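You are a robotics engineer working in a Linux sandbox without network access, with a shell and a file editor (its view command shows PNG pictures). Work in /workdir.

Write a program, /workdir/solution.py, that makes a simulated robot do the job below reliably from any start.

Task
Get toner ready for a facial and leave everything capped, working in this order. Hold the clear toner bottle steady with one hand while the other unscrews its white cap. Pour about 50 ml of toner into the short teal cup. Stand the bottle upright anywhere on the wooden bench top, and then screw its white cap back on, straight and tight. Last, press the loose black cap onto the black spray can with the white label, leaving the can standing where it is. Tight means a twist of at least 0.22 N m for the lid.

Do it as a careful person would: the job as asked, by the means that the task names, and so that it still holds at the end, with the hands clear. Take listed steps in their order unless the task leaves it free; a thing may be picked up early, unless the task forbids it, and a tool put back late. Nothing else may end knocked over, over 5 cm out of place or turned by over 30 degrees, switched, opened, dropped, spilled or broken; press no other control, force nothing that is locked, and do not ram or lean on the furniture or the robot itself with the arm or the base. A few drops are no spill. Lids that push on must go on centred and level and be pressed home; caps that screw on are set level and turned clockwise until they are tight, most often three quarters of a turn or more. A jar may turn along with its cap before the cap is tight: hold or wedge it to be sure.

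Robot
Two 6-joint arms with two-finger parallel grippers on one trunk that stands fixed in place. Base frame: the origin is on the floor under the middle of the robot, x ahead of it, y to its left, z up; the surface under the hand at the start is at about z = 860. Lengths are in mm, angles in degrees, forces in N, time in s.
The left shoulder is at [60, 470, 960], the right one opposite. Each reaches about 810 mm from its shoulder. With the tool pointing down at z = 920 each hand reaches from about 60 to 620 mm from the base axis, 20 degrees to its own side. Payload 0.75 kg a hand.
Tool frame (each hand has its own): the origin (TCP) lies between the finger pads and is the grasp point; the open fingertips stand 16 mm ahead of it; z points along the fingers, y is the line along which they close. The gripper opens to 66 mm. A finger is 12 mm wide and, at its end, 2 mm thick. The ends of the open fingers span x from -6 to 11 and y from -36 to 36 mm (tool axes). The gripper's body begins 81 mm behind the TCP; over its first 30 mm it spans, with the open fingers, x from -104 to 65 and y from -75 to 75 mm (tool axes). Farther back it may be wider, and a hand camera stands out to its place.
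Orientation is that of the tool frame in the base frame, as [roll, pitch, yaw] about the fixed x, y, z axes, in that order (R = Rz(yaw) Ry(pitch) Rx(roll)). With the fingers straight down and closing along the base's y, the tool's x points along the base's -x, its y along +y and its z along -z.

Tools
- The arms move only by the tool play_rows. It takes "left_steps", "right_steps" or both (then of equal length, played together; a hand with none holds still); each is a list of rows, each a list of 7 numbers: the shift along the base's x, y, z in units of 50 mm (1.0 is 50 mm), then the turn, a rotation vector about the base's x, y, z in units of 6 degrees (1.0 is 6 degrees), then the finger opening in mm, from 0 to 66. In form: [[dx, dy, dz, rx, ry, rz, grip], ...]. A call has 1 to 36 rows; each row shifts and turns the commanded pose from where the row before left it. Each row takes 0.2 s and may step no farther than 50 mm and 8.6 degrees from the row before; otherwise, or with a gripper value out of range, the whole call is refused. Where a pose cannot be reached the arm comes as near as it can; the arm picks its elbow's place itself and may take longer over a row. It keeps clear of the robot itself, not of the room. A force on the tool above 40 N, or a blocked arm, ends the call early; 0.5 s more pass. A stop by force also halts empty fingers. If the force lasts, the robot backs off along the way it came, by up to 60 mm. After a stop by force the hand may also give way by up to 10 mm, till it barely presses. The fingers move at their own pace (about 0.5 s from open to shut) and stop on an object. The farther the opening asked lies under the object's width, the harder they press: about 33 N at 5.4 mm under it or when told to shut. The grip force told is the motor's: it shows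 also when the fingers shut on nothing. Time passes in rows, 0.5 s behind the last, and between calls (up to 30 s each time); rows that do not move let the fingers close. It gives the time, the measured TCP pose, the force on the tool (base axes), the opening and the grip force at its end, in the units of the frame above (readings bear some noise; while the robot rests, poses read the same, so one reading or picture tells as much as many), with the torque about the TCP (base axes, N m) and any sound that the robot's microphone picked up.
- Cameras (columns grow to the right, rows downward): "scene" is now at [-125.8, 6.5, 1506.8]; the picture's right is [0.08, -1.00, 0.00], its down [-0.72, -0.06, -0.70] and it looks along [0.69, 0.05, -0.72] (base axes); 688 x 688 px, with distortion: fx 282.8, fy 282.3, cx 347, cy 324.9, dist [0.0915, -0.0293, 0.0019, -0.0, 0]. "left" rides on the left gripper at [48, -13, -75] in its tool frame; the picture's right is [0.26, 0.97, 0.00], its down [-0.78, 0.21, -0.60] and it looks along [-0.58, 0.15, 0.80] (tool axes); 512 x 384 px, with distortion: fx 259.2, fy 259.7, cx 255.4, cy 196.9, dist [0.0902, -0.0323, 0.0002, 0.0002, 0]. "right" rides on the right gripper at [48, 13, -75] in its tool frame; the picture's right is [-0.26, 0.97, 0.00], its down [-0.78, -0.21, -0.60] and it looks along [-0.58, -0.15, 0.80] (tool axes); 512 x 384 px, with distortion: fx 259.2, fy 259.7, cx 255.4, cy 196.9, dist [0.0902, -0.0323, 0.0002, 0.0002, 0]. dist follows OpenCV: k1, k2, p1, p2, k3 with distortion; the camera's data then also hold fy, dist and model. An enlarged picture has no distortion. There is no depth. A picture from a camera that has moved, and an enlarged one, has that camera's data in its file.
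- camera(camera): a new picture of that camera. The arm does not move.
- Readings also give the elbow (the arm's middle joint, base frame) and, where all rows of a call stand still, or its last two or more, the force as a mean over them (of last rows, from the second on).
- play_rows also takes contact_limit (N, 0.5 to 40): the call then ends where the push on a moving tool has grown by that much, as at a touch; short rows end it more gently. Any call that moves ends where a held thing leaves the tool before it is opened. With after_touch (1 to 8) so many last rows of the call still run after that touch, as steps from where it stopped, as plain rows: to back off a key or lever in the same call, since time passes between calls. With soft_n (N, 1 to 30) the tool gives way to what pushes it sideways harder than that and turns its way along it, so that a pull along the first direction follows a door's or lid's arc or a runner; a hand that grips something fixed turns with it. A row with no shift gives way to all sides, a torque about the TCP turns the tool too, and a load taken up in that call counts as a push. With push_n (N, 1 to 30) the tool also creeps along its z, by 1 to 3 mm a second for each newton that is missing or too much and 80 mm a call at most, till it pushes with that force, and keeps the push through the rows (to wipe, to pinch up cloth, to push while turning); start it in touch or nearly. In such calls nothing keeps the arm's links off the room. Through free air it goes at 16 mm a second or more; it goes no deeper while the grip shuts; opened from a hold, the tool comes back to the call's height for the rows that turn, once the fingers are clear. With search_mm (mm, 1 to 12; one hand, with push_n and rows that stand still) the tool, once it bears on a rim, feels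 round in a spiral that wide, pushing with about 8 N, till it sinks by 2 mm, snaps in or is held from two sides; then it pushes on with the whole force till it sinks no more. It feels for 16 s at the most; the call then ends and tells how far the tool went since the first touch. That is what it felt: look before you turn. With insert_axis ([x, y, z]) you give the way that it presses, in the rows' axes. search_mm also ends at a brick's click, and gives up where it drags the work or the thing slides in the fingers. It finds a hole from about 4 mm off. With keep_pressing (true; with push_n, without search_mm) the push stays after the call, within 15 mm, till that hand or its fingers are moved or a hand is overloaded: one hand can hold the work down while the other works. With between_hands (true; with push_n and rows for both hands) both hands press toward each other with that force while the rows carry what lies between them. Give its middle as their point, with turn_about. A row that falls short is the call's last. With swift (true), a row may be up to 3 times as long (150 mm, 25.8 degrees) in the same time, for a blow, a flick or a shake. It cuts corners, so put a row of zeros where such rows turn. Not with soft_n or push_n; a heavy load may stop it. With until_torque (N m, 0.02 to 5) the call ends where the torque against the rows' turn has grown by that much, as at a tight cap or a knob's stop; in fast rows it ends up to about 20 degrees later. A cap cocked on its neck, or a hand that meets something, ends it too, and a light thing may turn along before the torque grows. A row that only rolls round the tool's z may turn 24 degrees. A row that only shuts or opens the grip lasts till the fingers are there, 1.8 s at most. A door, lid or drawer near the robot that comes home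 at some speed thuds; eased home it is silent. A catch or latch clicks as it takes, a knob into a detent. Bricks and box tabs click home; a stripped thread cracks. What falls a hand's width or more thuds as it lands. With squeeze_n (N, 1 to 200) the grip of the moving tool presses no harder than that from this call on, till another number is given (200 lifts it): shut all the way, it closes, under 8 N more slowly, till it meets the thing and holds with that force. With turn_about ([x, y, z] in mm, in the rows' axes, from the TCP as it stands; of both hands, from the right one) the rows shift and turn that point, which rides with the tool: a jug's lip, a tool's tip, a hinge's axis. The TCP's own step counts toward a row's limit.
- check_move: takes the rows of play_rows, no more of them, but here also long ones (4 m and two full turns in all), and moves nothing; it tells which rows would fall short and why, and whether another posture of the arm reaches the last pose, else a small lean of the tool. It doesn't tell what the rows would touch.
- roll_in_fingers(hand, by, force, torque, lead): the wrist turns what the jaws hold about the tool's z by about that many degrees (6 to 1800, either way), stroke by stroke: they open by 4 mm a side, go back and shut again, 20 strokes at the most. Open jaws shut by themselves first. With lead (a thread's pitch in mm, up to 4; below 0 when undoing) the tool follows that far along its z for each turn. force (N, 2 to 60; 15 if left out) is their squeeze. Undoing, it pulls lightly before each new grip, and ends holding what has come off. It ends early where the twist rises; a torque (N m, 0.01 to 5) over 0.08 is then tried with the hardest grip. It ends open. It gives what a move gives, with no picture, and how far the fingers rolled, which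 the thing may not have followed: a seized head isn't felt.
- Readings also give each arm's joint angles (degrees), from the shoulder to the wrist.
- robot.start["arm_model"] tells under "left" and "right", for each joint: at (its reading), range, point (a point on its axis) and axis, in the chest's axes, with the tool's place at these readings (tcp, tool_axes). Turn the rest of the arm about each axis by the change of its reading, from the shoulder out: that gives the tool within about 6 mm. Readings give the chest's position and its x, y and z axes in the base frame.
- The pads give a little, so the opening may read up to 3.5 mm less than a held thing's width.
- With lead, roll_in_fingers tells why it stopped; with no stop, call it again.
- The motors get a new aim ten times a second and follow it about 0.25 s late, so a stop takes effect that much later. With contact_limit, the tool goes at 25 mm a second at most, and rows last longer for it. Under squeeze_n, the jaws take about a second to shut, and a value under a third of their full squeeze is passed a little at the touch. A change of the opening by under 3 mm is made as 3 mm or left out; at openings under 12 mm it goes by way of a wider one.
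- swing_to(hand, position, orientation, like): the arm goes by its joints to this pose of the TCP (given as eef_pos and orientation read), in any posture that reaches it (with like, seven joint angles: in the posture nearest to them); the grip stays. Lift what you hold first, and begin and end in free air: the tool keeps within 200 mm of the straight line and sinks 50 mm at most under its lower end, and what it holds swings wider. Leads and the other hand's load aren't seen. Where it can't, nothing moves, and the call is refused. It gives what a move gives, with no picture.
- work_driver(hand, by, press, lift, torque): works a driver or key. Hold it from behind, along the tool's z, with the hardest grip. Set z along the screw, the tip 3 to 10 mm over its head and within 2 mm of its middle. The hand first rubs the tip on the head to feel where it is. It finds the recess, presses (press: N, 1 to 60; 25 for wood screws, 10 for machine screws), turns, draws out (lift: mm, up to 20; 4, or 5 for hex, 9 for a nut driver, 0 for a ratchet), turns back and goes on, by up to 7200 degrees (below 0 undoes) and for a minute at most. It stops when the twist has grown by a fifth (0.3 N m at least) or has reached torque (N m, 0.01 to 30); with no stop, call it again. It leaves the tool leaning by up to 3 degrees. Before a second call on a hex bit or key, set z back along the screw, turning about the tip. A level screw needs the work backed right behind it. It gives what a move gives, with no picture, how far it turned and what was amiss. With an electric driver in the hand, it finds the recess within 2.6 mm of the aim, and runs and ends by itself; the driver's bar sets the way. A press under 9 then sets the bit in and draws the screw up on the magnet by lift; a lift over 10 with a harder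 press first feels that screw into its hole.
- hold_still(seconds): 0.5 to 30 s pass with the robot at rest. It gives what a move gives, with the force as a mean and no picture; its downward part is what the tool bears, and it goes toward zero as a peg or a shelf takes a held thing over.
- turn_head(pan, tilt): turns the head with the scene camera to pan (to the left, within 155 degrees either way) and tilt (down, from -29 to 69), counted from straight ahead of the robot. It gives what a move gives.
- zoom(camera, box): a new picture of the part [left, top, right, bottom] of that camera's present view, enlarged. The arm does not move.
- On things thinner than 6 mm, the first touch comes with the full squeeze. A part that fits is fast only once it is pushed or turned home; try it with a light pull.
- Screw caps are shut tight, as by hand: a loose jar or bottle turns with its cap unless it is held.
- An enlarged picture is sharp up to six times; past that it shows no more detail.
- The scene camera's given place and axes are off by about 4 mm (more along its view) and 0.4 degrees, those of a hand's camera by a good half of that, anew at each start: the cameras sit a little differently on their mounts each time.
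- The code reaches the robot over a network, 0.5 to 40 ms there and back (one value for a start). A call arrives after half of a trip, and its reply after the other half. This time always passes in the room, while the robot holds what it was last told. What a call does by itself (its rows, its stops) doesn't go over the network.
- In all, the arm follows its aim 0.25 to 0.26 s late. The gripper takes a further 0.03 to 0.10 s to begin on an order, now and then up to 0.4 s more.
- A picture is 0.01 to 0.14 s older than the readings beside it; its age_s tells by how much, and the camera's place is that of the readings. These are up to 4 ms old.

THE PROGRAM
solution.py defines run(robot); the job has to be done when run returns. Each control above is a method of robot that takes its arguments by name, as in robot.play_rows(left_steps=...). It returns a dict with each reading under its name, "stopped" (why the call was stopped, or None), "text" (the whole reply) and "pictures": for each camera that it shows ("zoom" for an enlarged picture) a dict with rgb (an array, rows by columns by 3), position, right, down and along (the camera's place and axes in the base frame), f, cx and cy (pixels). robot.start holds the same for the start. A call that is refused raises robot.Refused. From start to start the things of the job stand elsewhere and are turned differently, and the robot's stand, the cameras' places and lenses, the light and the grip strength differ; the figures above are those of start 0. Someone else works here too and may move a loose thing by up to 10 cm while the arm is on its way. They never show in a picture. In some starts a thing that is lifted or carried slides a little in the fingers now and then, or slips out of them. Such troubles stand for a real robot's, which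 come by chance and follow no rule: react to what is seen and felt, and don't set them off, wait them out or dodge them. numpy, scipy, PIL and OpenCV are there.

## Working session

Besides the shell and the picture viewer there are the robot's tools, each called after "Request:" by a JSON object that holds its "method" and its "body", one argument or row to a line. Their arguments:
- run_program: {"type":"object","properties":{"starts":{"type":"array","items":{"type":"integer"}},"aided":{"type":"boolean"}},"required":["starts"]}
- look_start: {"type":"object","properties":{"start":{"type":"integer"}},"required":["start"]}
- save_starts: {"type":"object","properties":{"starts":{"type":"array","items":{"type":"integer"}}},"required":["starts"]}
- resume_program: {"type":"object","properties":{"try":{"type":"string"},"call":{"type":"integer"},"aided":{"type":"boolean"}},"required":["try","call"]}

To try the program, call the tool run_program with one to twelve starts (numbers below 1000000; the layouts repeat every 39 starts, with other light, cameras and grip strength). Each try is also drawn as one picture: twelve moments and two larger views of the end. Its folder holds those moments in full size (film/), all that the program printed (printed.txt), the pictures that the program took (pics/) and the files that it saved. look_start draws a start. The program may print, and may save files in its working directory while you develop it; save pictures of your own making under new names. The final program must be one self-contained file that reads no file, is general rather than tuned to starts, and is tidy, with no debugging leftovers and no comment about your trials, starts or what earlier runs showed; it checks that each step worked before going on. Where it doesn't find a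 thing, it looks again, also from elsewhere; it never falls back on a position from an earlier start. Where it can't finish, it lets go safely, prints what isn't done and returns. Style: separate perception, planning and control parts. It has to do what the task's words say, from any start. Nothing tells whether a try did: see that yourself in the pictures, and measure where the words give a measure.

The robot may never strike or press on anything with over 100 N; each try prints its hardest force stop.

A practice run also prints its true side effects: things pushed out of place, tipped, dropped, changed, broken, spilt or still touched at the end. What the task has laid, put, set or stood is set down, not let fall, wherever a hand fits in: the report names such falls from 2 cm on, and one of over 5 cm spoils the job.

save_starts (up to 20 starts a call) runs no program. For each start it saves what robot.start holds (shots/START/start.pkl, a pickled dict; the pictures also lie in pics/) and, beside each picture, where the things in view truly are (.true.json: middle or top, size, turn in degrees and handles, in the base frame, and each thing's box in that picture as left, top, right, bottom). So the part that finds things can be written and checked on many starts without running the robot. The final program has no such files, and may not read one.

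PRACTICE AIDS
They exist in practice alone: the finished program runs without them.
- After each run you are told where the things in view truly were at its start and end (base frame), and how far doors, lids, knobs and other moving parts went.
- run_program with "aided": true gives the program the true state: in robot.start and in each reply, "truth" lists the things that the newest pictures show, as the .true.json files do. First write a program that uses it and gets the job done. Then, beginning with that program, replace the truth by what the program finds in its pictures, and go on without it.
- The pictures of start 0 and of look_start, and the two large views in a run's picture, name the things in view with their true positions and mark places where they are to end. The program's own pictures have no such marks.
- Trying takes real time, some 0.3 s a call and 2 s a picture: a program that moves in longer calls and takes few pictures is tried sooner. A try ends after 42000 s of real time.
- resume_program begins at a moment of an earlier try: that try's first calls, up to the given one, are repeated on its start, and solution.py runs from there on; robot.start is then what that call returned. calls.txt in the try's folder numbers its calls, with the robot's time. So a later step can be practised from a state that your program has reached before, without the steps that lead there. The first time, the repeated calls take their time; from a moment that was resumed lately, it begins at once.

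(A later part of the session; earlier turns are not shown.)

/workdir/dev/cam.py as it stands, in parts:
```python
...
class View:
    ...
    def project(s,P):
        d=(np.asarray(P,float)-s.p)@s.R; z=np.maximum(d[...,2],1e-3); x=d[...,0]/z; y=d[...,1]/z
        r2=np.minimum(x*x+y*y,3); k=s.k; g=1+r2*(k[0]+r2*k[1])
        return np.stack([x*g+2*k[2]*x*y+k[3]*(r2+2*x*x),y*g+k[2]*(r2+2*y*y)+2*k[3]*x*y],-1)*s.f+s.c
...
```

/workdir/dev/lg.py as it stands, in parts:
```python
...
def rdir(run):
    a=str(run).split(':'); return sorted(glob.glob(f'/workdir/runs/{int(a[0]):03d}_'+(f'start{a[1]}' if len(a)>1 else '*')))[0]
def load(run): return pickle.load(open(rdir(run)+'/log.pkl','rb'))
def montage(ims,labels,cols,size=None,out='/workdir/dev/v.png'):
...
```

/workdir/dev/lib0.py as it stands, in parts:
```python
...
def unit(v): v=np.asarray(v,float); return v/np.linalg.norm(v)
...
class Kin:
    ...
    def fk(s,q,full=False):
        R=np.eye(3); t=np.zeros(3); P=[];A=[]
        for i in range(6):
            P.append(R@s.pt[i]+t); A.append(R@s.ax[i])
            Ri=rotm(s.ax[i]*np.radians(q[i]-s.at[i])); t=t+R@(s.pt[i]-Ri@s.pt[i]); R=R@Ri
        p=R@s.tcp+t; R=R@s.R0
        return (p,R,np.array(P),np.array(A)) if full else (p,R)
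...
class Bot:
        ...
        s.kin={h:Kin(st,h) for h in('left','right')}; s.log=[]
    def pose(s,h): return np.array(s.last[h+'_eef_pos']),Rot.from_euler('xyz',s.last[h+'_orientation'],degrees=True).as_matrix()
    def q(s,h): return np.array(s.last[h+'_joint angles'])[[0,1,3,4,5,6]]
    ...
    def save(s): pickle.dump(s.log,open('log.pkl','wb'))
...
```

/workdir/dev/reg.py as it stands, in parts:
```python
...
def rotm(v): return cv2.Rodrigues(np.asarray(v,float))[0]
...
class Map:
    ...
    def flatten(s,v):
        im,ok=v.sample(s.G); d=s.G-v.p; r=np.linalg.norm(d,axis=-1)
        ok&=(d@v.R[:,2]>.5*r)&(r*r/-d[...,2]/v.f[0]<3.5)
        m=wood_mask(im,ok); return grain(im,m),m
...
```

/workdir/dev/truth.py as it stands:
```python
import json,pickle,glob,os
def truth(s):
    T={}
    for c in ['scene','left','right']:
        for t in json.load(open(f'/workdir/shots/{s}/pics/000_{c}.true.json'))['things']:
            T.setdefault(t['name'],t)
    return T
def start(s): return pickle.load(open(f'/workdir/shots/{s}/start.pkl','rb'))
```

```bash
cd /workdir/dev; cat > t6.py <<'E'
from lib0 import *
from lg import *
from reg import *
from truth import start
import sys
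np.set_printoptions(suppress=True,linewidth=200,precision=2)
st=start(0); K={h:Kin(st,h) for h in('left','right')}
def grav(k,q):
    p,R,P,A=k.fk(q,True)
    coms=[(1,(P[1]+P[2])/2+(P[2]-P[1])*.2,.8),(2,P[2]+(P[4]-P[2])*.35,.33),(3,P[2]+(P[4]-P[2])*.83,.41),(4,P[4]+R[:,2]*45,.12),(5,P[4]+R[:,2]*105-R[:,0]*12,.55)]
    return np.array([sum(A[j]@np.cross((c-P[j])/1000,[0,0,-9.81*m]) for l,c,m in coms if l>=j) for j in range(6)])
N=36
def campose(x,d):
    h=d['hand']; k=K[h]; x=x[7:7+N] if h=='left' else x[7+N:]
    p0,R0=d['fk']; p1,R1,P,A=k.fk(d['q']+x[:6]+x[12:18]*d['g']+x[27:33]*d['dir'],True); Dr=R1@R0.T
    p=p1+Dr@(d['p0']-p0)+R1@x[6:9]+x[18:21]+x[24]*unit(P[2]-P[1])+x[25]*unit(P[4]-P[2]); R=R1@rotm(np.radians(x[9:12]))@R1.T@Dr@d['R0']
    W=rotm(np.radians(x[21:24])); return k.shoulder+W@(p-k.shoulder),W@R
def hit(p,d,z): return (p+d*((z-p[2])/d[:,2:]))[:,:2]
def res(x,D,S):
    out=[]
    for d in D:
        p,R=campose(x,d); z=860+x[6]
        out.append(hit(p,d['rh']@R.T,z)-hit(S+x[:3],d['rs']@rotm(np.radians(x[3:6])).T,z))
    return np.array(out)
for run in sys.argv[1:]:
    L=load(run); M=Map([View(e['pic']) for e in L if e['tag']=='map']); S=L[0]['pic']['position']
    A=pickle.load(open(rdir(run)+'/reg.pkl','rb')); ee=[]; prev={}
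    for d in A:
        v=View(L[d['i']]['pic'],d['p'],d['R']); _,m=M.flatten(v); P=M.G[m&M.mask]; P=P[np.random.default_rng(0).choice(len(P),40)]
        h=d['hand']; d['q']=np.array(d['read'][h+'_joint angles'])[[0,1,3,4,5,6]]; d['fk']=K[h].fk(d['q']); d['g']=grav(K[h],d['q'])
        d['dir']=np.tanh(d['q']-prev.get(h,d['q'])); prev[h]=d['q']
        d['rh']=(P-v.p)@v.R; d['rs']=P-S; ee.append(d['fk'][0]-d['read'][h+'_eef_pos'])
    print('fk err',np.mean(ee,0),np.std(ee,0))
    for use in('','g','b','t','l','d','gbtld'):
        e=1e-3
        sd=np.r_[[4]*3,[.4]*3,.3,([1.5,1,1,3,3,3]+[2.3]*3+[.25]*3+[1 if 'g' in use else e]*6+[3 if 'b' in use else e]*3+[.5 if 't' in use else e]*3+[2 if 'l' in use else e]*2+[e]+[.3 if 'd' in use else e]*6+[e]*3)*2]
        on=sd>e
        def full(y): x=np.zeros(len(sd)); x[on]=y; return x
        x=full(least_squares(lambda y:np.r_[res(full(y),A,S).ravel()/1.5,y/sd[on]],np.zeros(on.sum()),max_nfev=6).x); r=res(x,A,S)
        print(run,use,'rms L %.2f R %.2f'%(r[:22].std(),r[22:].std()),'scene',x[:7])
        if len(use)>1:
            for o in(7,7+N): print('   off',x[o:o+6],'cam',x[o+6:o+12],'\n     g',x[o+12:o+18],'base',x[o+18:o+24],'len',x[o+24:o+26],'dir',x[o+27:o+33])
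E
python3 t6.py 5:0 5:3
```

```text
fk err [-0.17  0.14  0.06] [0.23 0.17 0.3 ]
5:0  rms L 0.86 R 0.53 scene [ -1.26 -11.56   0.36   0.33  -0.19   0.24   1.43]
5:0 g rms L 0.81 R 0.48 scene [ -1.93 -11.28   0.45   0.3   -0.19   0.27   1.7 ]
5:0 b rms L 0.82 R 0.46 scene [-1.87 -7.92  0.12  0.3  -0.21 -0.01  0.04]
5:0 t rms L 0.47 R 0.49 scene [  0.29 -10.37   1.67   0.21   0.04   0.24   0.3 ]
5:0 l rms L 0.83 R 0.45 scene [ -1.63 -11.47  -0.44   0.33  -0.19   0.21   1.14]
5:0 d rms L 0.83 R 0.50 scene [ -1.01 -10.84   0.02   0.28  -0.17   0.22   1.36]
5:0 gbtld rms L 0.24 R 0.29 scene [ 0.28 -6.03  1.48  0.1   0.08  0.05  0.01]
   off [-1.39 -0.43 -0.81  4.1  -0.32  2.13] cam [-1.84  1.24  0.66  0.01 -0.22 -0.02] 
     g [ 0.    0.    0.05  0.02 -0.42  0.08] base [ 1.41  2.2  -2.4  -0.37  0.48  0.15] len [-1.44  0.02] dir [-0.    0.03  0.    0.   -0.01 -0.  ]
   off [ 1.13 -0.15 -0.7  -3.21 -3.    4.58] cam [-3.78 -0.05  1.99  0.06 -0.08  0.02] 
     g [-0.    0.    0.15 -0.37 -0.15 -0.28] base [-1.53  1.2   0.65 -0.26  0.43  0.13] len [-1.26 -0.07] dir [-0.    0.01 -0.02  0.   -0.04 -0.  ]
fk err [-0.21  0.16  0.07] [0.2  0.24 0.32]
5:3  rms L 0.34 R 0.52 scene [ 1.66  5.81 -0.03  0.19 -0.11  0.07  0.2 ]
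5:3 g rms L 0.30 R 0.49 scene [ 1.62  6.55 -0.23  0.15 -0.13  0.14  0.07]
5:3 b rms L 0.33 R 0.52 scene [ 1.22  4.34 -0.08  0.19 -0.11  0.13  0.01]
5:3 t rms L 0.28 R 0.37 scene [ 2.08  5.75  1.    0.21  0.03  0.05 -0.54]
5:3 l rms L 0.28 R 0.51 scene [ 1.71  7.33 -0.56  0.12 -0.12  0.08 -0.08]
5:3 d rms L 0.32 R 0.49 scene [ 1.74  6.24 -0.08  0.16 -0.11  0.07  0.19]
5:3 gbtld rms L 0.20 R 0.30 scene [ 1.69  5.44  0.99  0.13  0.04  0.13 -0.02]
   off [ 0.62 -0.62  0.69 -1.84 -0.68 -1.89] cam [ 2.95  1.85 -0.42 -0.37  0.01 -0.01] 
     g [-0.    0.01 -0.06  0.05 -0.05 -0.48] base [-1.02 -1.93  0.54  0.14  0.31 -0.07] len [-1.11  0.24] dir [ 0.    0.   -0.02 -0.01 -0.01  0.01]
   off [-0.8  -0.31 -0.6   2.42  0.49 -1.92] cam [-1.87 -1.37  1.17 -0.09 -0.26 -0.  ] 
     g [ 0.    0.01  0.17 -0.18 -0.2  -0.04] base [ 0.06 -1.13  0.94  0.04  0.49 -0.09] len [-0.19 -0.35] dir [-0.   -0.01 -0.04  0.01 -0.03 -0.01]
```

```bash
cd /workdir/dev; cat > t7.py <<'E'
exec(open('t6.py').read().split('for run in sys.argv')[0])
from cam import View
gx,gy,gz=np.meshgrid(np.arange(-130,100,3.),np.arange(-100,100,3.),np.arange(-230,30,3.),indexing='ij'); V=np.stack([gx,gy,gz],-1).reshape(-1,3)
free=np.zeros(len(V))
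for run in ['5:0','5:3']:
    L=load(run); M=Map([View(e['pic']) for e in L if e['tag']=='map']); S=L[0]['pic']['position']
    A=pickle.load(open(rdir(run)+'/reg.pkl','rb'))
    for d in A:
        h=d['hand']; r=d['read']; p=np.array(r[h+'_eef_pos']); R=Rot.from_euler('xyz',r[h+'_orientation'],degrees=True).as_matrix()
        D=d['R']@d['R0'].T; mount={('5:0','left'):[-2.2,1.4,1.3],('5:0','right'):[-3.7,0,2],('5:3','left'):[2.9,1.9,-.3],('5:3','right'):[-1.8,-1.3,1]}[run,h]
        R=D@R; p=d['p']+D@(p-d['p0'])-R@mount
        v=View(L[d['i']+1]['pic']); W=V*[1,1 if h=='left' else -1,1]
        uv=np.round(v.project(p+W@R.T)).astype(int); ok=(uv>=0).all(1)&(uv<688).all(1)
        c=v.rgb.astype(int); light=cv2.erode((((c.max(-1)-c.min(-1))>28)|(c.min(-1)>150)).astype(np.uint8),np.ones((5,5),np.uint8))
        free[ok]+=light[uv[ok,1],uv[ok,0]]
occ=(free<2).reshape(gx.shape); np.save('hull.npy',occ)
ims=[]
for ax,(a,b) in((1,((-130,'x'),(-230,'z'))),(0,((-100,'y'),(-230,'z'))),(2,((-130,'x'),(-100,'y')))):
    im=cv2.resize(np.clip(255-occ.sum(ax)*10-60*(occ.any(ax)),0,255).astype(np.uint8),None,fx=6,fy=6,interpolation=cv2.INTER_NEAREST); im=np.dstack([im]*3)
    for t in range(-220,120,20):
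        y=(t-a[0])*2; x=(t-b[0])*2; im[y:y+1,:,0]=255; im[:,x:x+1,0]=255
        cv2.putText(im,str(t),(0,y),0,.35,(0,0,255)); cv2.putText(im,str(t),(x,20),0,.35,(0,0,255))
    ims.append(im)
montage(ims,['x/z','y/z','x/y'],3)
E
python3 t7.py; python3 -c "
from truth import *
print([ (round(start(s)['pictures']['scene']['f']),round(start(s)['pictures']['left']['f'])) for s in range(39)]); print({tuple(np.round(start(s)['pictures']['scene']['position'],-1)) for s in range(39) for np in [__import__('numpy')]})" | sed 's/np.float64//g'
```

```text
[(283, 259), (335, 259), (348, 259), (283, 259), (353, 259), (316, 259), (356, 259), (286, 259), (325, 259), (295, 259), (295, 259), (335, 259), (323, 259), (281, 259), (329, 259), (299, 259), (304, 259), (340, 259), (296, 259), (286, 259), (309, 259), (282, 259), (311, 259), (282, 259), (353, 259), (318, 259), (320, 259), (303, 259), (305, 259), (293, 259), (349, 259), (302, 259), (300, 259), (334, 259), (278, 259), (300, 259), (341, 259), (336, 259), (314, 259)]
{((-130.0), (20.0), (1510.0)), ((-130.0), (20.0), (1500.0)), ((-130.0), (10.0), (1510.0)), ((-130.0), (10.0), (1500.0)), ((-120.0), (20.0), (1520.0)), ((-130.0), (-10.0), (1510.0)), ((-120.0), (10.0), (1520.0)), ((-130.0), (-10.0), (1500.0)), ((-120.0), (20.0), (1510.0)), ((-120.0), (10.0), (1510.0)), ((-140.0), (20.0), (1490.0)), ((-120.0), (-10.0), (1520.0)), ((-130.0), (-0.0), (1500.0))}
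```

View /workdir/dev/v.png

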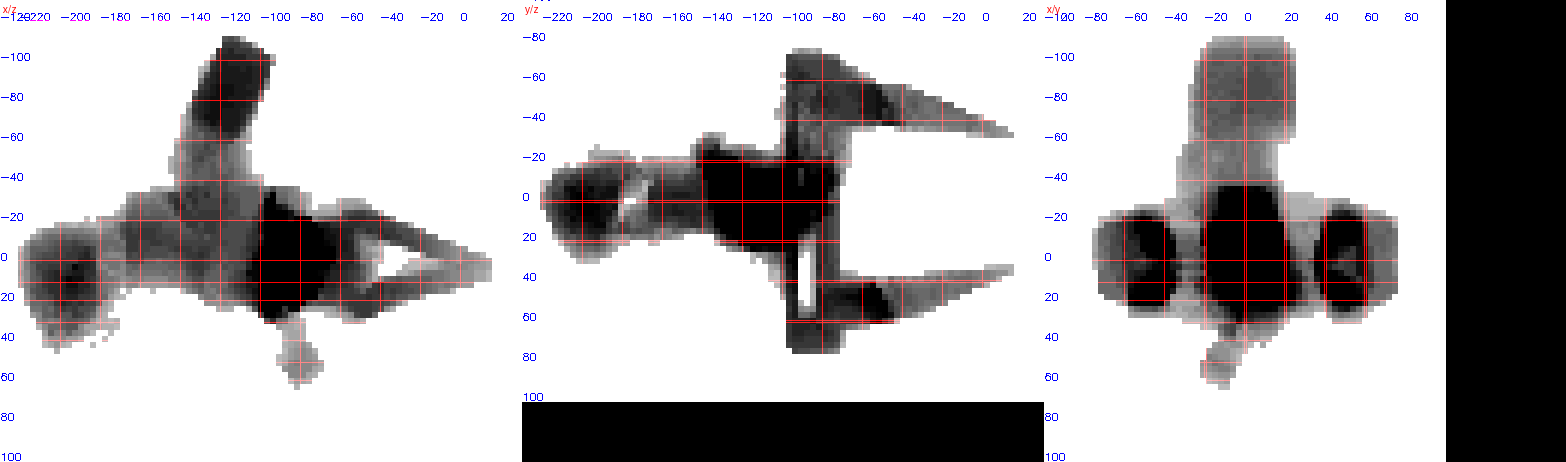

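```bash
mkdir -p /workdir/dev/src; cd /workdir/dev/src; cat > a_geom.py <<'E'
"""Toner for a facial: uncap the bottle, pour 50 ml, recap it, then cap the spray can.

Parts: geometry, perception, planning, control, and the job itself.
Lengths are in mm, angles in degrees, and all poses are in the robot's base frame.
"""
from collections import namedtuple

import cv2
import numpy as np
from scipy import ndimage
from scipy.optimize import brentq, least_squares
from scipy.spatial.transform import Rotation

BENCH_Z = 860.0
UP = np.array([0.0, 0.0, 1.0])
HANDS = ("left", "right")


class Trouble(Exception):
    """A step did not work out."""


# ======================================================================================
# Geometry
# ======================================================================================

def unit(v):
    v = np.asarray(v, float)
    return v / np.linalg.norm(v, axis=-1, keepdims=True)


def turn(vector):
    """Rotation matrix of a rotation vector in degrees."""
    return cv2.Rodrigues(np.radians(np.asarray(vector, float)))[0]


def turn_vector(matrix):
    return Rotation.from_matrix(matrix).as_rotvec(degrees=True)


def turn_between(a, b):
    """The smallest rotation that takes direction a to direction b."""
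    axis = np.cross(a, b)
    return turn(axis / (np.linalg.norm(axis) + 1e-12) * angle_between(a, b))


def angle_between(a, b):
    return np.degrees(np.arctan2(np.linalg.norm(np.cross(a, b)), np.dot(a, b)))


def about_y(angle):
    c, s = np.cos(np.radians(angle)), np.sin(np.radians(angle))
    return np.array([[c, 0, s], [0, 1, 0], [-s, 0, c]])


def about_z(angle):
    c, s = np.cos(np.radians(angle)), np.sin(np.radians(angle))
    return np.array([[c, -s, 0], [s, c, 0], [0, 0, 1]])


def heading(v):
    return np.degrees(np.arctan2(v[1], v[0]))


def on_bench(xy, height=0.0):
    return np.array([xy[0], xy[1], BENCH_Z + height])


def tool_axes(azimuth, pitch, roll=0.0):
    """Tool frame that points along `azimuth` and `pitch` below level; its fingers close level at roll 0."""
    return about_z(azimuth) @ about_y(90 + pitch) @ about_z(roll)


class Pose(namedtuple("Pose", "p R")):
    """A frame: origin p, and its axes as the columns of R."""

    def __matmul__(self, other):
        return Pose(self.p + self.R @ other.p, self.R @ other.R)

    def inverse(self):
        return Pose(-self.R.T @ self.p, self.R.T)

    def apply(self, points):
        return self.p + np.asarray(points, float) @ self.R.T

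    def shifted(self, shift):
        return Pose(self.p + shift, self.R)

    def turned(self, rotation, pivot):
        return Pose(pivot + rotation @ (self.p - pivot), rotation @ self.R)

    def step_to(self, other):
        """Shift and rotation vector that lead to another pose."""
        return np.r_[other.p - self.p, turn_vector(other.R @ self.R.T)]

    def gap_to(self, other):
        step = self.step_to(other)
        return np.linalg.norm(step[:3]), np.linalg.norm(step[3:])

    def line_to(self, other, mm=20.0, degrees=5.0):
        """Evenly spaced poses on the straight way to another pose, that one included."""
        step, gap = self.step_to(other), self.gap_to(other)
        n = int(max(1, np.ceil(gap[0] / mm), np.ceil(gap[1] / degrees)))
        return [Pose(self.p + step[:3] * k / n, turn(step[3:] * k / n) @ self.R) for k in range(1, n + 1)]

    @property
    def axis(self):
        return self.R[:, 2]


def small_motion(x):
    return Pose(np.asarray(x[:3], float), turn(x[3:6]))


def standing(xy, height=0.0):
    return Pose(on_bench(xy, height), np.eye(3))


class Arm:
    """Kinematics of one arm. `error` holds what calibration finds: joint zeros, base, camera mount."""

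    JOINTS = [0, 1, 3, 4, 5, 6]
    ERROR_SPREAD = np.r_[1.5, 1.0, 1.0, 3.0, 3.0, 3.0, [1.5] * 3, [0.4] * 3, [2.3] * 3, [0.25] * 3]

    def __init__(self, start, hand):
        model = start["arm_model"][hand]
        points = np.array(model["point"])[self.JOINTS]
        at = np.array(model["at"])[self.JOINTS]
        upper = points[2] - points[1]
        self.hand = hand
        self.side = 1.0 if hand == "left" else -1.0
        self.sign = np.array([-self.side, 1, 1, -self.side, 1, -self.side])
        self.limits = np.array(model["range"])[self.JOINTS]
        self.shoulder = np.array(start["chest position"]) + points[1] @ np.array(start["chest axes"])
        self.upper = np.linalg.norm(upper)
        self.fore = np.linalg.norm(points[4] - points[2])
        self.tool = np.linalg.norm(np.array(model["tcp"]) - points[4])
        outward = about_z(self.sign[0] * at[0])[:, 0]
        self.crank = np.degrees(np.arctan2(upper @ outward, upper[2])) - at[1]
        self.error = np.zeros(18)

    def chain(self, q):
        """Tool pose, elbow and wrist of an arm without errors."""
        q = q * self.sign
        swivel = about_z(q[0])
        forearm = swivel @ about_y(q[1] + q[2])
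        elbow = self.shoulder + self.upper * (swivel @ about_y(q[1] + self.crank))[:, 2]
        wrist = elbow + self.fore * forearm[:, 2]
        axes = forearm @ about_z(q[3]) @ about_y(q[4]) @ about_z(q[5])
        return Pose(wrist + self.tool * axes[:, 2], axes), elbow, wrist

    def read_pose(self, q):
        return self.chain(q)[0]

    def _base(self, error):
        motion = small_motion(error[6:12])
        return Pose(motion.p + self.shoulder - motion.R @ self.shoulder, motion.R)

    def true_pose(self, q, error=None):
        error = self.error if error is None else error
        return self._base(error) @ self.read_pose(q + error[:6])

    def correction(self, q, error=None):
        """The motion that takes the tool from where it is read to where it truly is."""
        return self.true_pose(q, error) @ self.read_pose(q).inverse()

    def camera_pose(self, q, given, error=None):
        error = self.error if error is None else error
        return self.correction(q, error) @ given @ small_motion(error[12:])

    def solve(self, pose, near, margin=3.0):
        """Joint readings, nearest to `near`, at which the tool truly has this pose; None if out of reach."""
        pose = self._base(self.error).inverse() @ pose
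        wrist = pose.p - self.tool * pose.axis - self.shoulder
        reach = np.linalg.norm(wrist)
        if not 120 < reach < self.upper + self.fore - 3:
            return None
        rise = np.degrees(np.arctan2(np.hypot(wrist[0], wrist[1]), wrist[2]))
        at_shoulder = np.degrees(np.arccos((self.upper ** 2 + reach ** 2 - self.fore ** 2) / (2 * self.upper * reach)))
        at_wrist = np.degrees(np.arccos((self.fore ** 2 + reach ** 2 - self.upper ** 2) / (2 * self.fore * reach)))
        swivel, lift = heading(wrist), rise - at_shoulder - self.crank
        m = (about_z(swivel) @ about_y(rise + at_wrist)).T @ pose.R
        bend = np.degrees(np.arccos(np.clip(m[2, 2], -1, 1)))
        options = []
        for s in (1, -1):
            q = np.array([swivel, lift, rise + at_wrist - lift, heading(s * m[:2, 2]), s * bend,
                          heading([-s * m[2, 0], s * m[2, 1]])]) * self.sign - self.error[:6]
            if np.all(q > self.limits[:, 0] + margin) and np.all(q < self.limits[:, 1] - margin):
                options.append(q)
        return min(options, key=lambda q: np.abs(q - near).sum()) if options else None

    def trace(self, poses, start, jump=30.0):
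        """Joint readings along a path, or None where it leaves the reach or the posture."""
        path = [start]
        for pose in poses:
            q = self.solve(pose, path[-1], margin=1.0)
            if q is None or np.abs(q - path[-1]).max() > jump:
                return None
            path.append(q)
        return path[1:]


class View:
    """A picture and the pose of its camera (x right, y down, z along)."""

    def __init__(self, picture, pose=None):
        self.picture = picture
        self.rgb = picture["rgb"]
        self.size = np.array(self.rgb.shape[1::-1])
        self.focal = np.array([picture["f"], picture.get("fy", picture["f"])])
        self.centre = np.array([picture["cx"], picture["cy"]])
        self.dist = np.array(picture.get("dist", np.zeros(5)), float)
        u, _, vt = np.linalg.svd(np.column_stack([picture["right"], picture["down"], picture["along"]]))
        self.given = Pose(np.array(picture["position"], float), u @ vt)
        self.pose = self.given if pose is None else pose

    def at(self, pose):
        return View(self.picture, pose)

    def project(self, points):
        d = (np.asarray(points, float) - self.pose.p) @ self.pose.R
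        depth = np.maximum(d[..., 2], 1e-3)
        x, y = d[..., 0] / depth, d[..., 1] / depth
        k1, k2, p1, p2 = self.dist[:4]
        r2 = np.minimum(x * x + y * y, 3.0)
        gain = 1 + r2 * (k1 + r2 * k2)
        bent = [x * gain + 2 * p1 * x * y + p2 * (r2 + 2 * x * x), y * gain + p1 * (r2 + 2 * y * y) + 2 * p2 * x * y]
        return np.stack(bent, -1) * self.focal + self.centre

    def inside(self, pixels, border=1.0):
        return np.all((pixels > border) & (pixels < self.size - 1 - border), axis=-1)

    def rays(self, pixels):
        pixels = np.asarray(pixels, float)
        matrix = np.array([[self.focal[0], 0, self.centre[0]], [0, self.focal[1], self.centre[1]], [0, 0, 1]])
        flat = cv2.undistortPoints(pixels.reshape(-1, 1, 2), matrix, self.dist).reshape(pixels.shape)
        return unit(np.concatenate([flat, np.ones(pixels.shape[:-1] + (1,))], -1) @ self.pose.R.T)

    def sample(self, points, image=None):
        """The image's values at a 2-d array of points in space, and which of them lie in the picture."""
        pixels = np.clip(self.project(points), -1e4, 1e4).astype(np.float32)
        values = cv2.remap(self.rgb if image is None else image, pixels[..., 0], pixels[..., 1], cv2.INTER_LINEAR)
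        return values, self.inside(pixels)


def meet_level(origin, rays, z):
    return origin + rays * ((z - origin[2]) / rays[..., 2:])


E
cat > b_bench.py <<'E'
# ======================================================================================
# Perception: the bench top as a map, and calibration of arms and cameras against it
# ======================================================================================

def blur(image, sigma):
    return cv2.GaussianBlur(image, (0, 0), sigma)


def square(n):
    return np.ones((n, n), np.uint8)


def log_colour(rgb, sigma=1.0):
    """Red over green, green over blue, and brightness, all as logarithms."""
    log = np.log(blur(rgb.astype(np.float32), sigma) + 6)
    return np.stack([log[..., 0] - log[..., 1], log[..., 1] - log[..., 2], log.mean(-1)], -1)


def wood_colour(colour, valid=True):
    """The log colour of the bench in this picture, or None if it shows no bench."""
    likely = valid & (np.abs(colour[..., 0] - 0.27) < 0.19) & (np.abs(colour[..., 1] - 0.4) < 0.3) & (colour[..., 2] > 3.9)
    return np.median(colour[likely], 0) if likely.sum() > 500 else None


def wood_mask(rgb, valid=True):
    colour = log_colour(rgb)
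    wood = wood_colour(colour, valid)
    if wood is None:
        return np.zeros(rgb.shape[:2], bool)
    mask = valid & np.all(np.abs(colour - wood) < [0.075, 0.13, 0.75], axis=-1)
    return cv2.morphologyEx(mask.astype(np.uint8), cv2.MORPH_CLOSE, square(3)) > 0


def wood_grain(rgb, valid):
    """The grain of a flattened picture, freed of light and shade, and where there is any."""
    mask = cv2.erode(wood_mask(rgb, valid).astype(np.uint8), square(7)).astype(np.float32)
    grey = np.log(rgb.astype(np.float32).mean(-1) + 6) * mask

    def smooth(image, sigma):
        return blur(image, sigma) / (blur(mask, sigma) + 1e-4)

    detail = (smooth(grey, 1.1) - smooth(grey, 5)) * mask
    return np.clip(detail / np.sqrt(smooth(detail ** 2, 12) + 2e-5), -2.5, 2.5), mask > 0


class GrainMap:
    """The bench's grain at 1 mm a cell, as the scene camera sees it from its given pose."""

    def __init__(self, views):
        x, y = np.meshgrid(np.arange(230, 720.0), np.arange(-480, 720.0), indexing="ij")
        self.points = np.stack([x, y, np.full_like(x, BENCH_Z)], -1)
        self.eye = views[0].given.p
        layers = [wood_grain(*view.at(view.given).sample(self.points, blur(view.rgb, 0.6))) for view in views]
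        count = np.sum([mask for _, mask in layers], 0)
        self.mask = count > 0
        self.grain = (np.sum([grain for grain, _ in layers], 0) / np.maximum(count, 1)).astype(np.float32)
        self.slopes = np.dstack([self.grain, *np.gradient(self.grain)])

    def _flatten(self, view):
        rgb, valid = view.sample(self.points)
        rays = self.points - view.pose.p
        distance = np.linalg.norm(rays, axis=-1)
        sharp = distance ** 2 < -3.5 * rays[..., 2] * view.focal[0]
        return wood_grain(rgb, valid & sharp & (rays @ view.pose.axis > 0.5 * distance))

    def _match_patches(self, view, search, twists, half=36):
        """Pairs of bench points: where the view puts a patch of grain, and where the map has it."""
        grain, mask = self._flatten(view)
        padded = np.pad(self.grain, search + half)
        cover = cv2.blur(mask.astype(np.float32), (2 * half, 2 * half), borderType=cv2.BORDER_CONSTANT)
        cells = np.argwhere(cover[::24, ::24] > 0.55) * 24
        pairs = []
        for i, j in cells[::max(1, len(cells) // 45)]:
            window = padded[i:i + 2 * (search + half), j:j + 2 * (search + half)]
            peaks = []
            for twist in twists:
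                warp = cv2.getRotationMatrix2D((float(j), float(i)), twist, 1)
                warp[:, 2] += (half - j, half - i)
                patch = cv2.warpAffine(grain, warp, (2 * half, 2 * half))
                _, best, _, (column, row) = cv2.minMaxLoc(cv2.matchTemplate(window, patch, cv2.TM_CCORR))
                peaks.append((best / (patch ** 2).sum(), row - search, column - search))
            pairs.append([self.points[i, j], self.points[i, j] + [*max(peaks)[1:], 0]])
        return np.array(pairs).reshape(-1, 2, 3)

    def _align_patches(self, view, search, twists, tolerance):
        pairs = self._match_patches(view, search, twists)
        if len(pairs) < 5:
            return None
        seen, mapped = pairs[:, 0], pairs[:, 1]
        affine, good = cv2.estimateAffine2D(seen[:, :2].copy(), mapped[:, :2].copy(), ransacReprojThreshold=tolerance)
        if affine is None:
            return None

        def misfit(x):
            hits = meet_level(view.pose.p + x[:3], (seen - view.pose.p) @ turn(x[3:]).T, BENCH_Z)
            return (hits - mapped)[:, :2] * [1, 0.4]

        good, x = good[:, 0] > 0, np.zeros(6)
        for _ in range(2):
            if good.sum() < 5:
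                return None
            x = least_squares(lambda x: np.r_[misfit(x)[good].ravel(), x / [15, 15, 15, 4, 4, 4]], x, loss="soft_l1").x
            good = np.linalg.norm(misfit(x), axis=1) < 0.6 * tolerance
        return view.at(Pose(view.pose.p + x[:3], turn(x[3:]) @ view.pose.R))

    def _align_pixels(self, view):
        """Gauss-Newton on the grain itself. Gives the view, its correlation and the bench points used."""
        grain, mask = self._flatten(view)
        mask = cv2.erode((mask & self.mask).astype(np.uint8), square(3))[::2, ::2] > 0
        count = mask.sum() // 100 * 100
        if count < 1500:
            return view, 0.0, None
        values = grain[::2, ::2][mask][:count]
        rays = self.points[::2, ::2][mask][:count] - view.pose.p
        origin, rotation = view.pose.p, np.eye(3)
        for _ in range(15):
            hits = meet_level(origin, rays @ rotation.T, BENCH_Z)
            cells = (hits - self.points[0, 0]).astype(np.float32).reshape(-1, 100, 3)
            found = cv2.remap(self.slopes, cells[..., 1], cells[..., 0], cv2.INTER_LINEAR).reshape(-1, 3)
            arms = hits - origin
            slope = np.c_[found[:, 1:], -(found[:, 1:] * arms[:, :2]).sum(1) / arms[:, 2]]
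            jacobian = np.c_[slope, np.radians(np.cross(arms, slope))]
            misfit = values - found[:, 0]
            weighted = jacobian / (1 + (misfit[:, None] / 0.8) ** 2)
            step = 1.5 * np.linalg.solve(weighted.T @ jacobian + np.eye(6), weighted.T @ misfit)
            origin, rotation = origin + step[:3], turn(step[3:]) @ rotation
            if np.abs(step).max() < 0.01:
                break
        return view.at(Pose(origin, rotation @ view.pose.R)), np.corrcoef(values, found[:, 0])[0, 1], hits

    def tie(self, view):
        """Rays to the same bench points from a hand camera (its own axes) and from the scene camera."""
        for search, twists, tolerance in ((70, np.arange(-10, 10.1, 2.5), 6), (14, [0], 3)):
            view = self._align_patches(view, search, twists, tolerance)
            if view is None:
                return None
        for _ in range(2):
            view, correlation, hits = self._align_pixels(view)
        if correlation < 0.55:
            return None
        hits = hits[np.linspace(0, len(hits) - 1, 41).astype(int)]
        return (hits - view.pose.p) @ view.pose.R, hits - self.eye


class Calibration:
    """Finds the errors of both arms and all cameras from hand pictures tied to the grain map."""

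    Tie = namedtuple("Tie", "hand joints given hand_rays scene_rays")
    SCENE_SPREAD = np.r_[[4.0] * 3, [0.4] * 3]

    def __init__(self, arms):
        self.arms = arms
        self.scene_error = np.zeros(6)
        self.grain_map = None
        self.ties = []

    def scene_view(self, picture):
        view = View(picture)
        return view.at(Pose(view.given.p + self.scene_error[:3], turn(self.scene_error[3:]) @ view.given.R))

    def hand_view(self, hand, joints, picture):
        view = View(picture)
        return view.at(self.arms[hand].camera_pose(joints, view.given))

    def add(self, hand, joints, picture):
        """Uses a hand picture if its bench can be matched; tells whether it could."""
        view = self.hand_view(hand, joints, picture)
        rays = self.grain_map.tie(view)
        if rays is not None:
            self.ties.append(self.Tie(hand, joints, view.given, *rays))
            self._fit()
        return rays is not None

    def count(self, hand):
        return sum(tie.hand == hand for tie in self.ties)

    def misfit(self, tie, scene_error, arm_error):
        camera = self.arms[tie.hand].camera_pose(tie.joints, tie.given, arm_error)
        by_hand = meet_level(camera.p, tie.hand_rays @ camera.R.T, BENCH_Z)
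        by_scene = meet_level(self.grain_map.eye + scene_error[:3], tie.scene_rays @ turn(scene_error[3:]).T, BENCH_Z)
        return (by_hand - by_scene)[:, :2].ravel()

    def _fit(self):
        spread = np.r_[self.SCENE_SPREAD, Arm.ERROR_SPREAD, Arm.ERROR_SPREAD]
        parts = {"left": slice(6, 24), "right": slice(24, 42)}

        def residuals(x):
            return np.concatenate([self.misfit(tie, x[:6], x[parts[tie.hand]]) / 1.5 for tie in self.ties] + [x / spread])

        x = np.r_[self.scene_error, self.arms["left"].error, self.arms["right"].error]
        x = least_squares(residuals, x, x_scale=spread, max_nfev=6).x
        self.scene_error = x[:6]
        for hand in HANDS:
            self.arms[hand].error = x[parts[hand]]


E
cd ..; cat > t8.py <<'E'
exec(open('src/a_geom.py').read()+open('src/b_bench.py').read())
from lg import *
from truth import start
import time
np.set_printoptions(suppress=True,linewidth=200,precision=2)
st=start(0); arms={h:Arm(st,h) for h in HANDS}; print([(a.upper,a.fore,a.tool,a.crank,a.shoulder) for a in arms.values()])
L=load('5:0'); C=Calibration(arms); C.grain_map=GrainMap([View(e['pic']) for e in L if e['tag']=='map'])
for e in [e for e in L if e['tag']=='cal'][::3]:
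    h=e['cam']; q=np.array(e['read'][h+'_joint angles'])[Arm.JOINTS]; t=time.time(); ok=C.add(h,q,e['pic']); a=arms[h]
    print(h,ok,'%.1fs'%(time.time()-t),a.read_pose(q).p-e['read'][h+'_eef_pos'],np.abs(a.solve(a.true_pose(q),q)-q).max().round(3))
print([round(C.misfit(t,C.scene_error,arms[t.hand].error).std(),2).item() for t in C.ties]); print(C.scene_error,arms['left'].error,arms['right'].error,sep='\n')
E
python3 t8.py
```

```text
[(np.float64(305.85125469744276), np.float64(299.9836495544382), np.float64(199.70673498908346), np.float64(11.229900287274859), array([ 59.89, 470.19, 960.  ])), (np.float64(305.8733397993359), np.float64(299.9722987210653), np.float64(199.71887742524493), np.float64(11.223788805642783), array([  59.71, -469.81,  960.  ]))]
left True 0.6s [-0.18  0.3  -0.25] 0.0
left True 0.6s [-0.13  0.32 -0.02] 0.0
left True 0.7s [-0.21  0.03  0.06] 0.0
left True 0.6s [-0.14  0.19 -0.12] 0.0
left True 0.6s [-0.21  0.09  0.04] 0.0
left True 0.7s [-0.23 -0.11 -0.44] 0.0
left True 0.7s [ 0.17  0.25 -0.52] 0.0
left True 0.7s [ 0.19  0.15 -0.02] 0.0
right True 0.8s [-0.29  0.33  0.04] 0.0
right True 0.7s [-0.4   0.25 -0.05] 0.0
right True 0.8s [-0.59 -0.23  0.43] 0.0
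right True 0.9s [-0.4  -0.04 -0.05] 0.0
right True 0.9s [-0.21 -0.09  0.59] 0.0
right True 0.9s [ 0.15  0.08 -0.11] 0.0
right True 0.9s [-0.3   0.36  0.3 ] 0.0
[0.18, 0.19, 0.27, 0.22, 0.25, 0.16, 0.14, 0.16, 0.17, 0.25, 0.27, 0.4, 0.14, 0.25, 0.36]
[-0.19 -8.56  3.04  0.15  0.07  0.13]
[-1.46 -0.06 -0.87  4.03 -0.35  2.14  0.52  2.04 -1.37 -0.41  0.41  0.1   1.05  0.59  2.66 -0.19 -0.09 -0.1 ]
[ 1.14 -0.05 -0.2  -3.15 -3.    4.47 -0.5  -0.84  0.07 -0.18  0.31  0.08  0.84  1.54  3.86 -0.06 -0.03  0.02]
```

```bash
cd /workdir/dev/src; cat > f_rig.py <<'E'
# ======================================================================================
# Control: motions and pictures in true coordinates
# ======================================================================================

OPEN, SHUT = 66.0, 0.0


class Rig:
    """The robot with its calibration applied."""

    def __init__(self, robot):
        self.robot = robot
        self.reading = robot.start
        self.arms = {hand: Arm(robot.start, hand) for hand in HANDS}
        self.calibration = Calibration(self.arms)
        self.opening = dict.fromkeys(HANDS, OPEN)
        self.lenses = dict(robot.start["pictures"])

    # ---- readings

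    def joints(self, hand):
        return np.array(self.reading[hand + "_joint angles"])[Arm.JOINTS]

    def read_pose(self, hand):
        axes = Rotation.from_euler("xyz", self.reading[hand + "_orientation"], degrees=True).as_matrix()
        return Pose(np.array(self.reading[hand + "_eef_pos"]), axes)

    def pose(self, hand):
        return self.arms[hand].correction(self.joints(hand)) @ self.read_pose(hand)

    def width(self, hand):
        return self.reading[hand + "_grip_width"]

    def force(self, hand):
        return np.array(self.reading.get(hand + "_mean force", self.reading[hand + "_contact_force"]))

    # ---- motions

    def call(self, control, **arguments):
        self.reading = getattr(self.robot, control)(**arguments)
        return self.reading

    def play(self, hand, steps, **options):
        """Plays steps (shift in mm, turn in degrees); gives why the robot stopped early, or None."""
        rows = [[*map(float, step[:3] / 50), *map(float, step[3:] / 6), self.opening[hand]] for step in np.array(steps)]
        for first in range(0, len(rows), 36):
            stopped = self.call("play_rows", **{hand + "_steps": rows[first:first + 36]}, **options)["stopped"]
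            if stopped:
                return stopped
        return None

    def play_joints(self, hand, path, **options):
        arm = self.arms[hand]
        poses = [arm.read_pose(q) for q in [self.joints(hand), *path]]
        offset = poses[0].inverse() @ self.read_pose(hand)
        poses[0] = poses[0] @ offset
        steps = []
        for start, end in zip(poses, poses[1:]):
            way = [start, *start.line_to(end, 45, 8)]
            steps += [a.step_to(b) for a, b in zip(way, way[1:])]
        return self.play(hand, steps, **options)

    def follow(self, hand, poses, **options):
        path = self.arms[hand].trace(poses, self.joints(hand))
        if path is None:
            raise Trouble(f"the {hand} arm cannot follow its path")
        return self.play_joints(hand, path, **options)

    def move(self, hand, goal, mm=15.0, degrees=5.0, within=None, **options):
        """Straight move at up to `mm` and `degrees` a row; with `within` the rest error is then worked off."""
        stopped = self.follow(hand, self.pose(hand).line_to(goal, mm, degrees), **options)
        if within and not stopped:
            self.settle(hand, goal, within)
        return stopped

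    def settle(self, hand, goal, within):
        """Nudges the hand through its joints' friction till it is `within` mm of the goal."""
        for _ in range(10):
            shift, angle = self.pose(hand).gap_to(goal)
            if shift < within and angle < within:
                return True
            if shift > 25 or self.play(hand, [self.pose(hand).step_to(goal)]):
                break
        return False

    def swing(self, hand, q):
        pose = self.arms[hand].read_pose(q)
        self.call("swing_to", hand=hand, position=pose.p.tolist(), like=np.insert(q, 2, 0.0).tolist(),
                  orientation=Rotation.from_matrix(pose.R).as_euler("xyz", degrees=True).tolist())

    def grip(self, hand, opening, **options):
        self.opening[hand] = float(opening)
        self.play(hand, np.zeros((3, 6)), **options)

    # ---- pictures

    def _view(self, camera, picture):
        if camera == "scene":
            return self.calibration.scene_view(picture)
        return self.calibration.hand_view(camera, self.joints(camera), picture)

    def picture(self, camera):
        self.lenses[camera] = self.robot.camera(camera=camera)["pictures"][camera]
        return self._view(camera, self.lenses[camera])

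    def lens(self, camera):
        """What the camera would see now, without taking a picture."""
        view = self._view(camera, self.lenses[camera])
        if camera == "scene":
            return view
        start = self.robot.start
        axes = Rotation.from_euler("xyz", start[camera + "_orientation"], degrees=True).as_matrix()
        mount = Pose(np.array(start[camera + "_eef_pos"]), axes).inverse() @ View(start["pictures"][camera]).given
        return view.at(self.arms[camera].camera_pose(self.joints(camera), self.read_pose(camera) @ mount))

    def zoom(self, camera, point, radius):
        """An enlarged picture of a ball in space."""
        lens = self.lens(camera)
        ring = point + radius * np.r_[lens.pose.R.T[:2], -lens.pose.R.T[:2]]
        pixels = lens.project(ring)
        half = lens.size / 2 * np.clip(np.max(np.ptp(pixels, axis=0) / lens.size), 1 / 6, 1)
        middle = np.clip((pixels.min(0) + pixels.max(0)) / 2, half, lens.size - half)
        box = [float(v) for v in np.clip(np.r_[middle - half, middle + half], 0, np.r_[lens.size, lens.size])]
        return self._view(camera, self.robot.zoom(camera=camera, box=box)["pictures"]["zoom"])


E
cat > z_dbg.py <<'E'
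import pickle, os, time
np.set_printoptions(suppress=True,linewidth=200,precision=2)
LOG=[]; TAG=['']; OUT=open('dbg.txt','w')
def say(*a): print(*a,file=OUT,flush=True)
class Spy:
    def __init__(s,robot):
        s._r=robot; s.start=robot.start; s.Refused=robot.Refused; s.n=0; s.rig=None; s.truth={}
    def __getattr__(s,name):
        f=getattr(s._r,name)
        def g(**kw):
            s.n+=1; r=f(**kw)
            for t in r.get('truth') or []: s.truth[t['name']]=t
            if name in('camera','zoom'):
                pic=list(r['pictures'].values())[0]; v=s.rig._view(kw['camera'],pic)
                LOG.append(dict(tag=f'{s.n}:{TAG[0]}',cam=kw['camera']+('_zoom' if name=='zoom' else ''),pic=pic,pose=tuple(v.pose),truth=r.get('truth'),
                    tool={h:tuple(s.rig.pose(h)) for h in HANDS},read={k:v for k,v in s.rig.reading.items() if k not in('pictures','truth','arm_model')}))
            else:
                extra=[l for l in r['text'].split('\n') if not l.startswith(('left_','right_','chest','head','t:')) and 'joints allow' not in l]
                if extra or r['stopped']: say('   !',s.n,name,r['stopped'],extra)
            return r
        return g
def show(rig,h,tag=''):
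    r=rig.reading; P=rig.pose(h); say(f"[{rig.robot.n} t{r['t']}]",tag,h,P.p,'z',P.axis,'F',rig.force(h),'T',r[h+'_torque'],'g',r[h+'_grip_width'],r[h+'_finger_force'],'q',rig.joints(h).round(0))
def truth(rig,names=('toner bottle','lid')):
    rig.picture('scene')
    for n in names:
        t=rig.robot.truth.get(n); say('      truth',{k:v for k,v in t.items() if k not in('size','box')})
    return rig.robot.truth
def savelog(): pickle.dump(LOG,open('log.pkl','wb'))
def dump(rig,name,**kw):
    pickle.dump(dict(start=rig.robot.start,err={h:rig.arms[h].error for h in HANDS},scene=rig.calibration.scene_error,opening=rig.opening,**kw),open(f'/workdir/dev/st_{name}.pkl','wb'))
def restore(robot,name):
    d=pickle.load(open(f'/workdir/dev/st_{name}.pkl','rb')); now=robot.start; spy=Spy(robot); spy.start=d['start']; rig=Rig(spy); spy.rig=rig
    for h in HANDS: rig.arms[h].error=d['err'][h]
    rig.calibration.scene_error=d['scene']; rig.opening=d['opening']; rig.call('hold_still',seconds=.5)
    return rig,d
E
cd ..; cat > e3.py <<'E'
def calib(rig):
    for h in HANDS:
        a=rig.arms[h]; rig.swing(h,a.solve(Pose(np.array([230,a.side*560.,1150]),tool_axes(0,90)),np.array([0,0,80,0,100,0])))
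    TAG[0]='map'
    views=[rig.zoom('scene',on_bench((x,y)),150) for x in (340,560) for y in (-260,0,260,480)]
    rig.calibration.grain_map=GrainMap(views); TAG[0]='cal'
    for h in HANDS:
        a=rig.arms[h]; s=a.side
        for x,y,z,daz,pitch,roll in[(330,330,1090,0,90,-60),(300,60,1090,0,90,0),(420,160,1090,0,80,90),(330,40,1090,0,80,-90),(400,60,1130,20,25,100),(330,180,1130,-25,20,-120),(440,300,1110,-20,45,120)]:
            p=np.array([x,y*s,z]); R=tool_axes(heading(p-a.shoulder)+daz*s,pitch,roll*s)
            q=a.solve(Pose(p,R),np.array([45,0,100,0,60 if pitch>40 else -30,roll]))
            rig.swing(h,q); rig.play(h,np.zeros((1,6))); ok=rig.calibration.add(h,rig.joints(h),rig.picture(h).picture); say(h,q.round(0),ok)
        rig.swing(h,a.solve(Pose(np.array([230,a.side*560.,1150]),tool_axes(0,90)),np.array([0,0,80,0,100,0])))
    C=rig.calibration; say([round(C.misfit(t,C.scene_error,rig.arms[t.hand].error).std(),2).item() for t in C.ties]); say(C.scene_error,rig.arms['left'].error,rig.arms['right'].error)
def run(robot):
    spy=Spy(robot); rig=Rig(spy); spy.rig=rig
    try:
        calib(rig); T=truth(rig); dump(rig,'cal0',T=T); say('calibrated at',spy.n)
        for n,zs in(('toner bottle',75),('mixing cup',60),('deodorant can',70),('deodorant can cap',50)):
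            TAG[0]=n; rig.zoom('scene',np.array(T[n]['centre']),zs)
        a=rig.arms['right']
        for n in('toner bottle','deodorant can','deodorant can cap'):
            TAG[0]=n; c=np.array(T[n]['centre']); az=heading(c-a.shoulder)
            for pitch,d,dz in((35,100,70),(70,40,110)):
                R=tool_axes(az,pitch); p=c-d*about_z(az)[:,0]+[0,0,dz+(40 if 'cap' in n else 0)]
                q=a.solve(Pose(p+[0,0,60],R),np.array([45,0,100,0,40,0]))
                if q is None: continue
                rig.swing('right',q); rig.move('right',Pose(p,R),within=.7); say(n,rig.pose('right').gap_to(Pose(p,R)),spy.n); rig.picture('right'); rig.zoom('right',c,75)
                rig.move('right',Pose(p+[0,0,60],R))
    finally: savelog()
E
cat src/a_geom.py src/b_bench.py src/f_rig.py src/z_dbg.py e3.py > ../solution.py
```

```text
(no output)
```

Request:
{"method": "run_program", "body": {
  "starts": [0],
  "aided": true
}}

```text
start 0: the program ran to its end; ended at 104 s after 97 calls; force stops 0; side effects: none; picture: runs/006_start0/film.png
truly, at the start (base frame, mm): toner bottle middle [351.0, 89.0, 929.0], turned -66.0 degrees; mixing cup middle [410.0, 291.0, 895.0], turned -123.0 degrees; care bench top top [660.0, 70.0, 860.0], turned -90.0 degrees; deodorant can middle [512.0, -11.0, 921.0], turned 147.0 degrees; lid middle [351.0, 89.0, 992.0], turned -66.0 degrees; deodorant can cap middle [380.0, -200.0, 884.0], turned -90.0 degrees; measuring jug middle [596.0, 123.0, 920.0], turned -80.0 degrees; rinsing beaker middle [610.0, -20.0, 910.0], turned -90.0 degrees; battery middle [650.0, 169.0, 885.0], turned -90.0 degrees; battery middle [650.0, 201.0, 885.0], turned -90.0 degrees; wax spatula middle [600.0, -165.0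, 861.0], turned -94.0 degrees; battery middle [650.0, 233.0, 885.0], turned -90.0 degrees; battery middle [650.0, 265.0, 885.0], turned -90.0 degrees
truly, at the end (base frame, mm): toner bottle middle [351.0, 89.0, 929.0], turned -66.0 degrees; mixing cup middle [410.0, 291.0, 895.0], turned -123.0 degrees; care bench top top [660.0, 70.0, 860.0], turned -90.0 degrees; deodorant can middle [512.0, -11.0, 921.0], turned 147.0 degrees; deodorant can cap middle [380.0, -200.0, 884.0], turned -90.0 degrees; lid middle [351.0, 89.0, 992.0], turned -66.0 degrees; wax spatula middle [600.0, -165.0, 861.0], turned -94.0 degrees; blush brush middle [639.0, -245.0, 874.0], turned -85.0 degrees; powder brush middle [640.0, -326.0, 874.0], turned -85.0 degrees; rinsing beaker middle [610.0, -20.0, 910.0], turned -90.0 degrees; wax pot middle [692.0, -56.0, 898.0], turned -110.0 degrees
truly, parts that move: battery tester switch turns from -7 (shut) to 7 (open) degrees: -7 at the start, -7 to -7 on the way, -7 at the end; battery tester bay spring contact slides from 0 (shut) to 3 (open) mm: -0 at the start, -0 to -0 on the way, -0 at the end; right bench top drawer slides from 0 (shut) to 343 (open) mm: 0 at the start, 0 to 0 on the way, 0 at the end; wax warmer dial turns from 0 (shut) to 180 (open) degrees: 0 at the start, 0 to 0 on the way, 0 at the end
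```

```bash
cd /workdir/dev; cat ../runs/006_start0/dbg.txt; python3 lg.py 6 | tr ' ' '\n' | tail -n +23 | tr '\n' ' '; python3 lg.py 6 3 600 28 30 32 34 36 38
```

```text
left [ 27. -10.  96.  -0.  95.  60.] True
left [ 62.  27.  45.  -4. 109.  -1.] True
left [ 43.  18.  61.  -5.  92. -91.] True
left [60. 27. 48. -5. 97. 88.] True
left [ 62.   3.  96. 119. -33. 143.] True
left [  30.  -21.  124. -111.  -42. -148.] True
left [  16.  -13.  107.   22.   50. -162.] True
right [ 27. -10.  96.   0.  95.  60.] True
right [ 59.  27.  46.   3. 110.  -4.] True
right [ 40.  17.  61.   3.  94. -94.] True
right [57. 26. 47.  3. 99. 85.] True
right [ 59.   2.  96. 127. -30. 140.] True
right [  26.  -21.  124. -103.  -40. -151.] True
right [  13.  -14.  106.   31.   53. -165.] True
[0.37, 0.26, 0.27, 0.31, 0.37, 0.26, 0.32, 0.25, 0.28, 0.34, 0.28, 0.36, 0.28, 0.14]
[ 0.   -7.35  4.04  0.07  0.17  0.16] [-1.53 -0.78 -0.36  4.16 -0.5   2.19  0.52  1.82 -0.91 -0.18  0.68  0.11  0.16  0.65  3.08 -0.15  0.02 -0.01] [ 1.31 -0.17 -0.21 -3.23 -2.95  4.62 -0.52 -0.79 -0.04 -0.21  0.45  0.09  1.62  1.26  4.12 -0.14 -0.15 -0.09]
      truth {'name': 'toner bottle', 'centre': [351.0, 89.0, 929.0], 'yaw': -66.0, 'tilt': 0, 'foot_top_z': [860.0, 998.0]}
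      truth {'name': 'lid', 'centre': [351.0, 89.0, 992.0], 'yaw': -66.0, 'tilt': 0, 'foot_top_z': [983.0, 1001.0]}
calibrated at 55
toner bottle (np.float64(2.857979867133928), np.float64(0.6203342412137614)) 71
deodorant can (np.float64(0.551577116874573), np.float64(0.24487535064298419)) 77
deodorant can cap (np.float64(0.28369303490149267), np.float64(0.2177037986502216)) 88
deodorant can cap (np.float64(0.5975390305487299), np.float64(0.4066919677179688)) 94
22:scene:55:cal 23:scene_zoom:56:toner bottle 24:scene_zoom:57:mixing cup 25:scene_zoom:58:deodorant can 26:scene_zoom:59:deodorant can cap 27:right:72:toner bottle 28:right_zoom:73:toner bottle 29:right:78:deodorant can 30:right_zoom:79:deodorant can 31:right:89:deodorant can cap 32:right_zoom:90:deodorant can cap 33:right:95:deodorant can cap 34:right_zoom:96:deodorant can cap Traceback (most recent call last):
  File "/workdir/dev/lg.py", line 22, in <module>
    montage([L[i]['pic']['rgb'] for i in idx],[f"{i} {L[i]['tag']}" for i in idx],int(sys.argv[2]),int(sys.argv[3]) or None)
             ~^^^
IndexError: list index out of range
```

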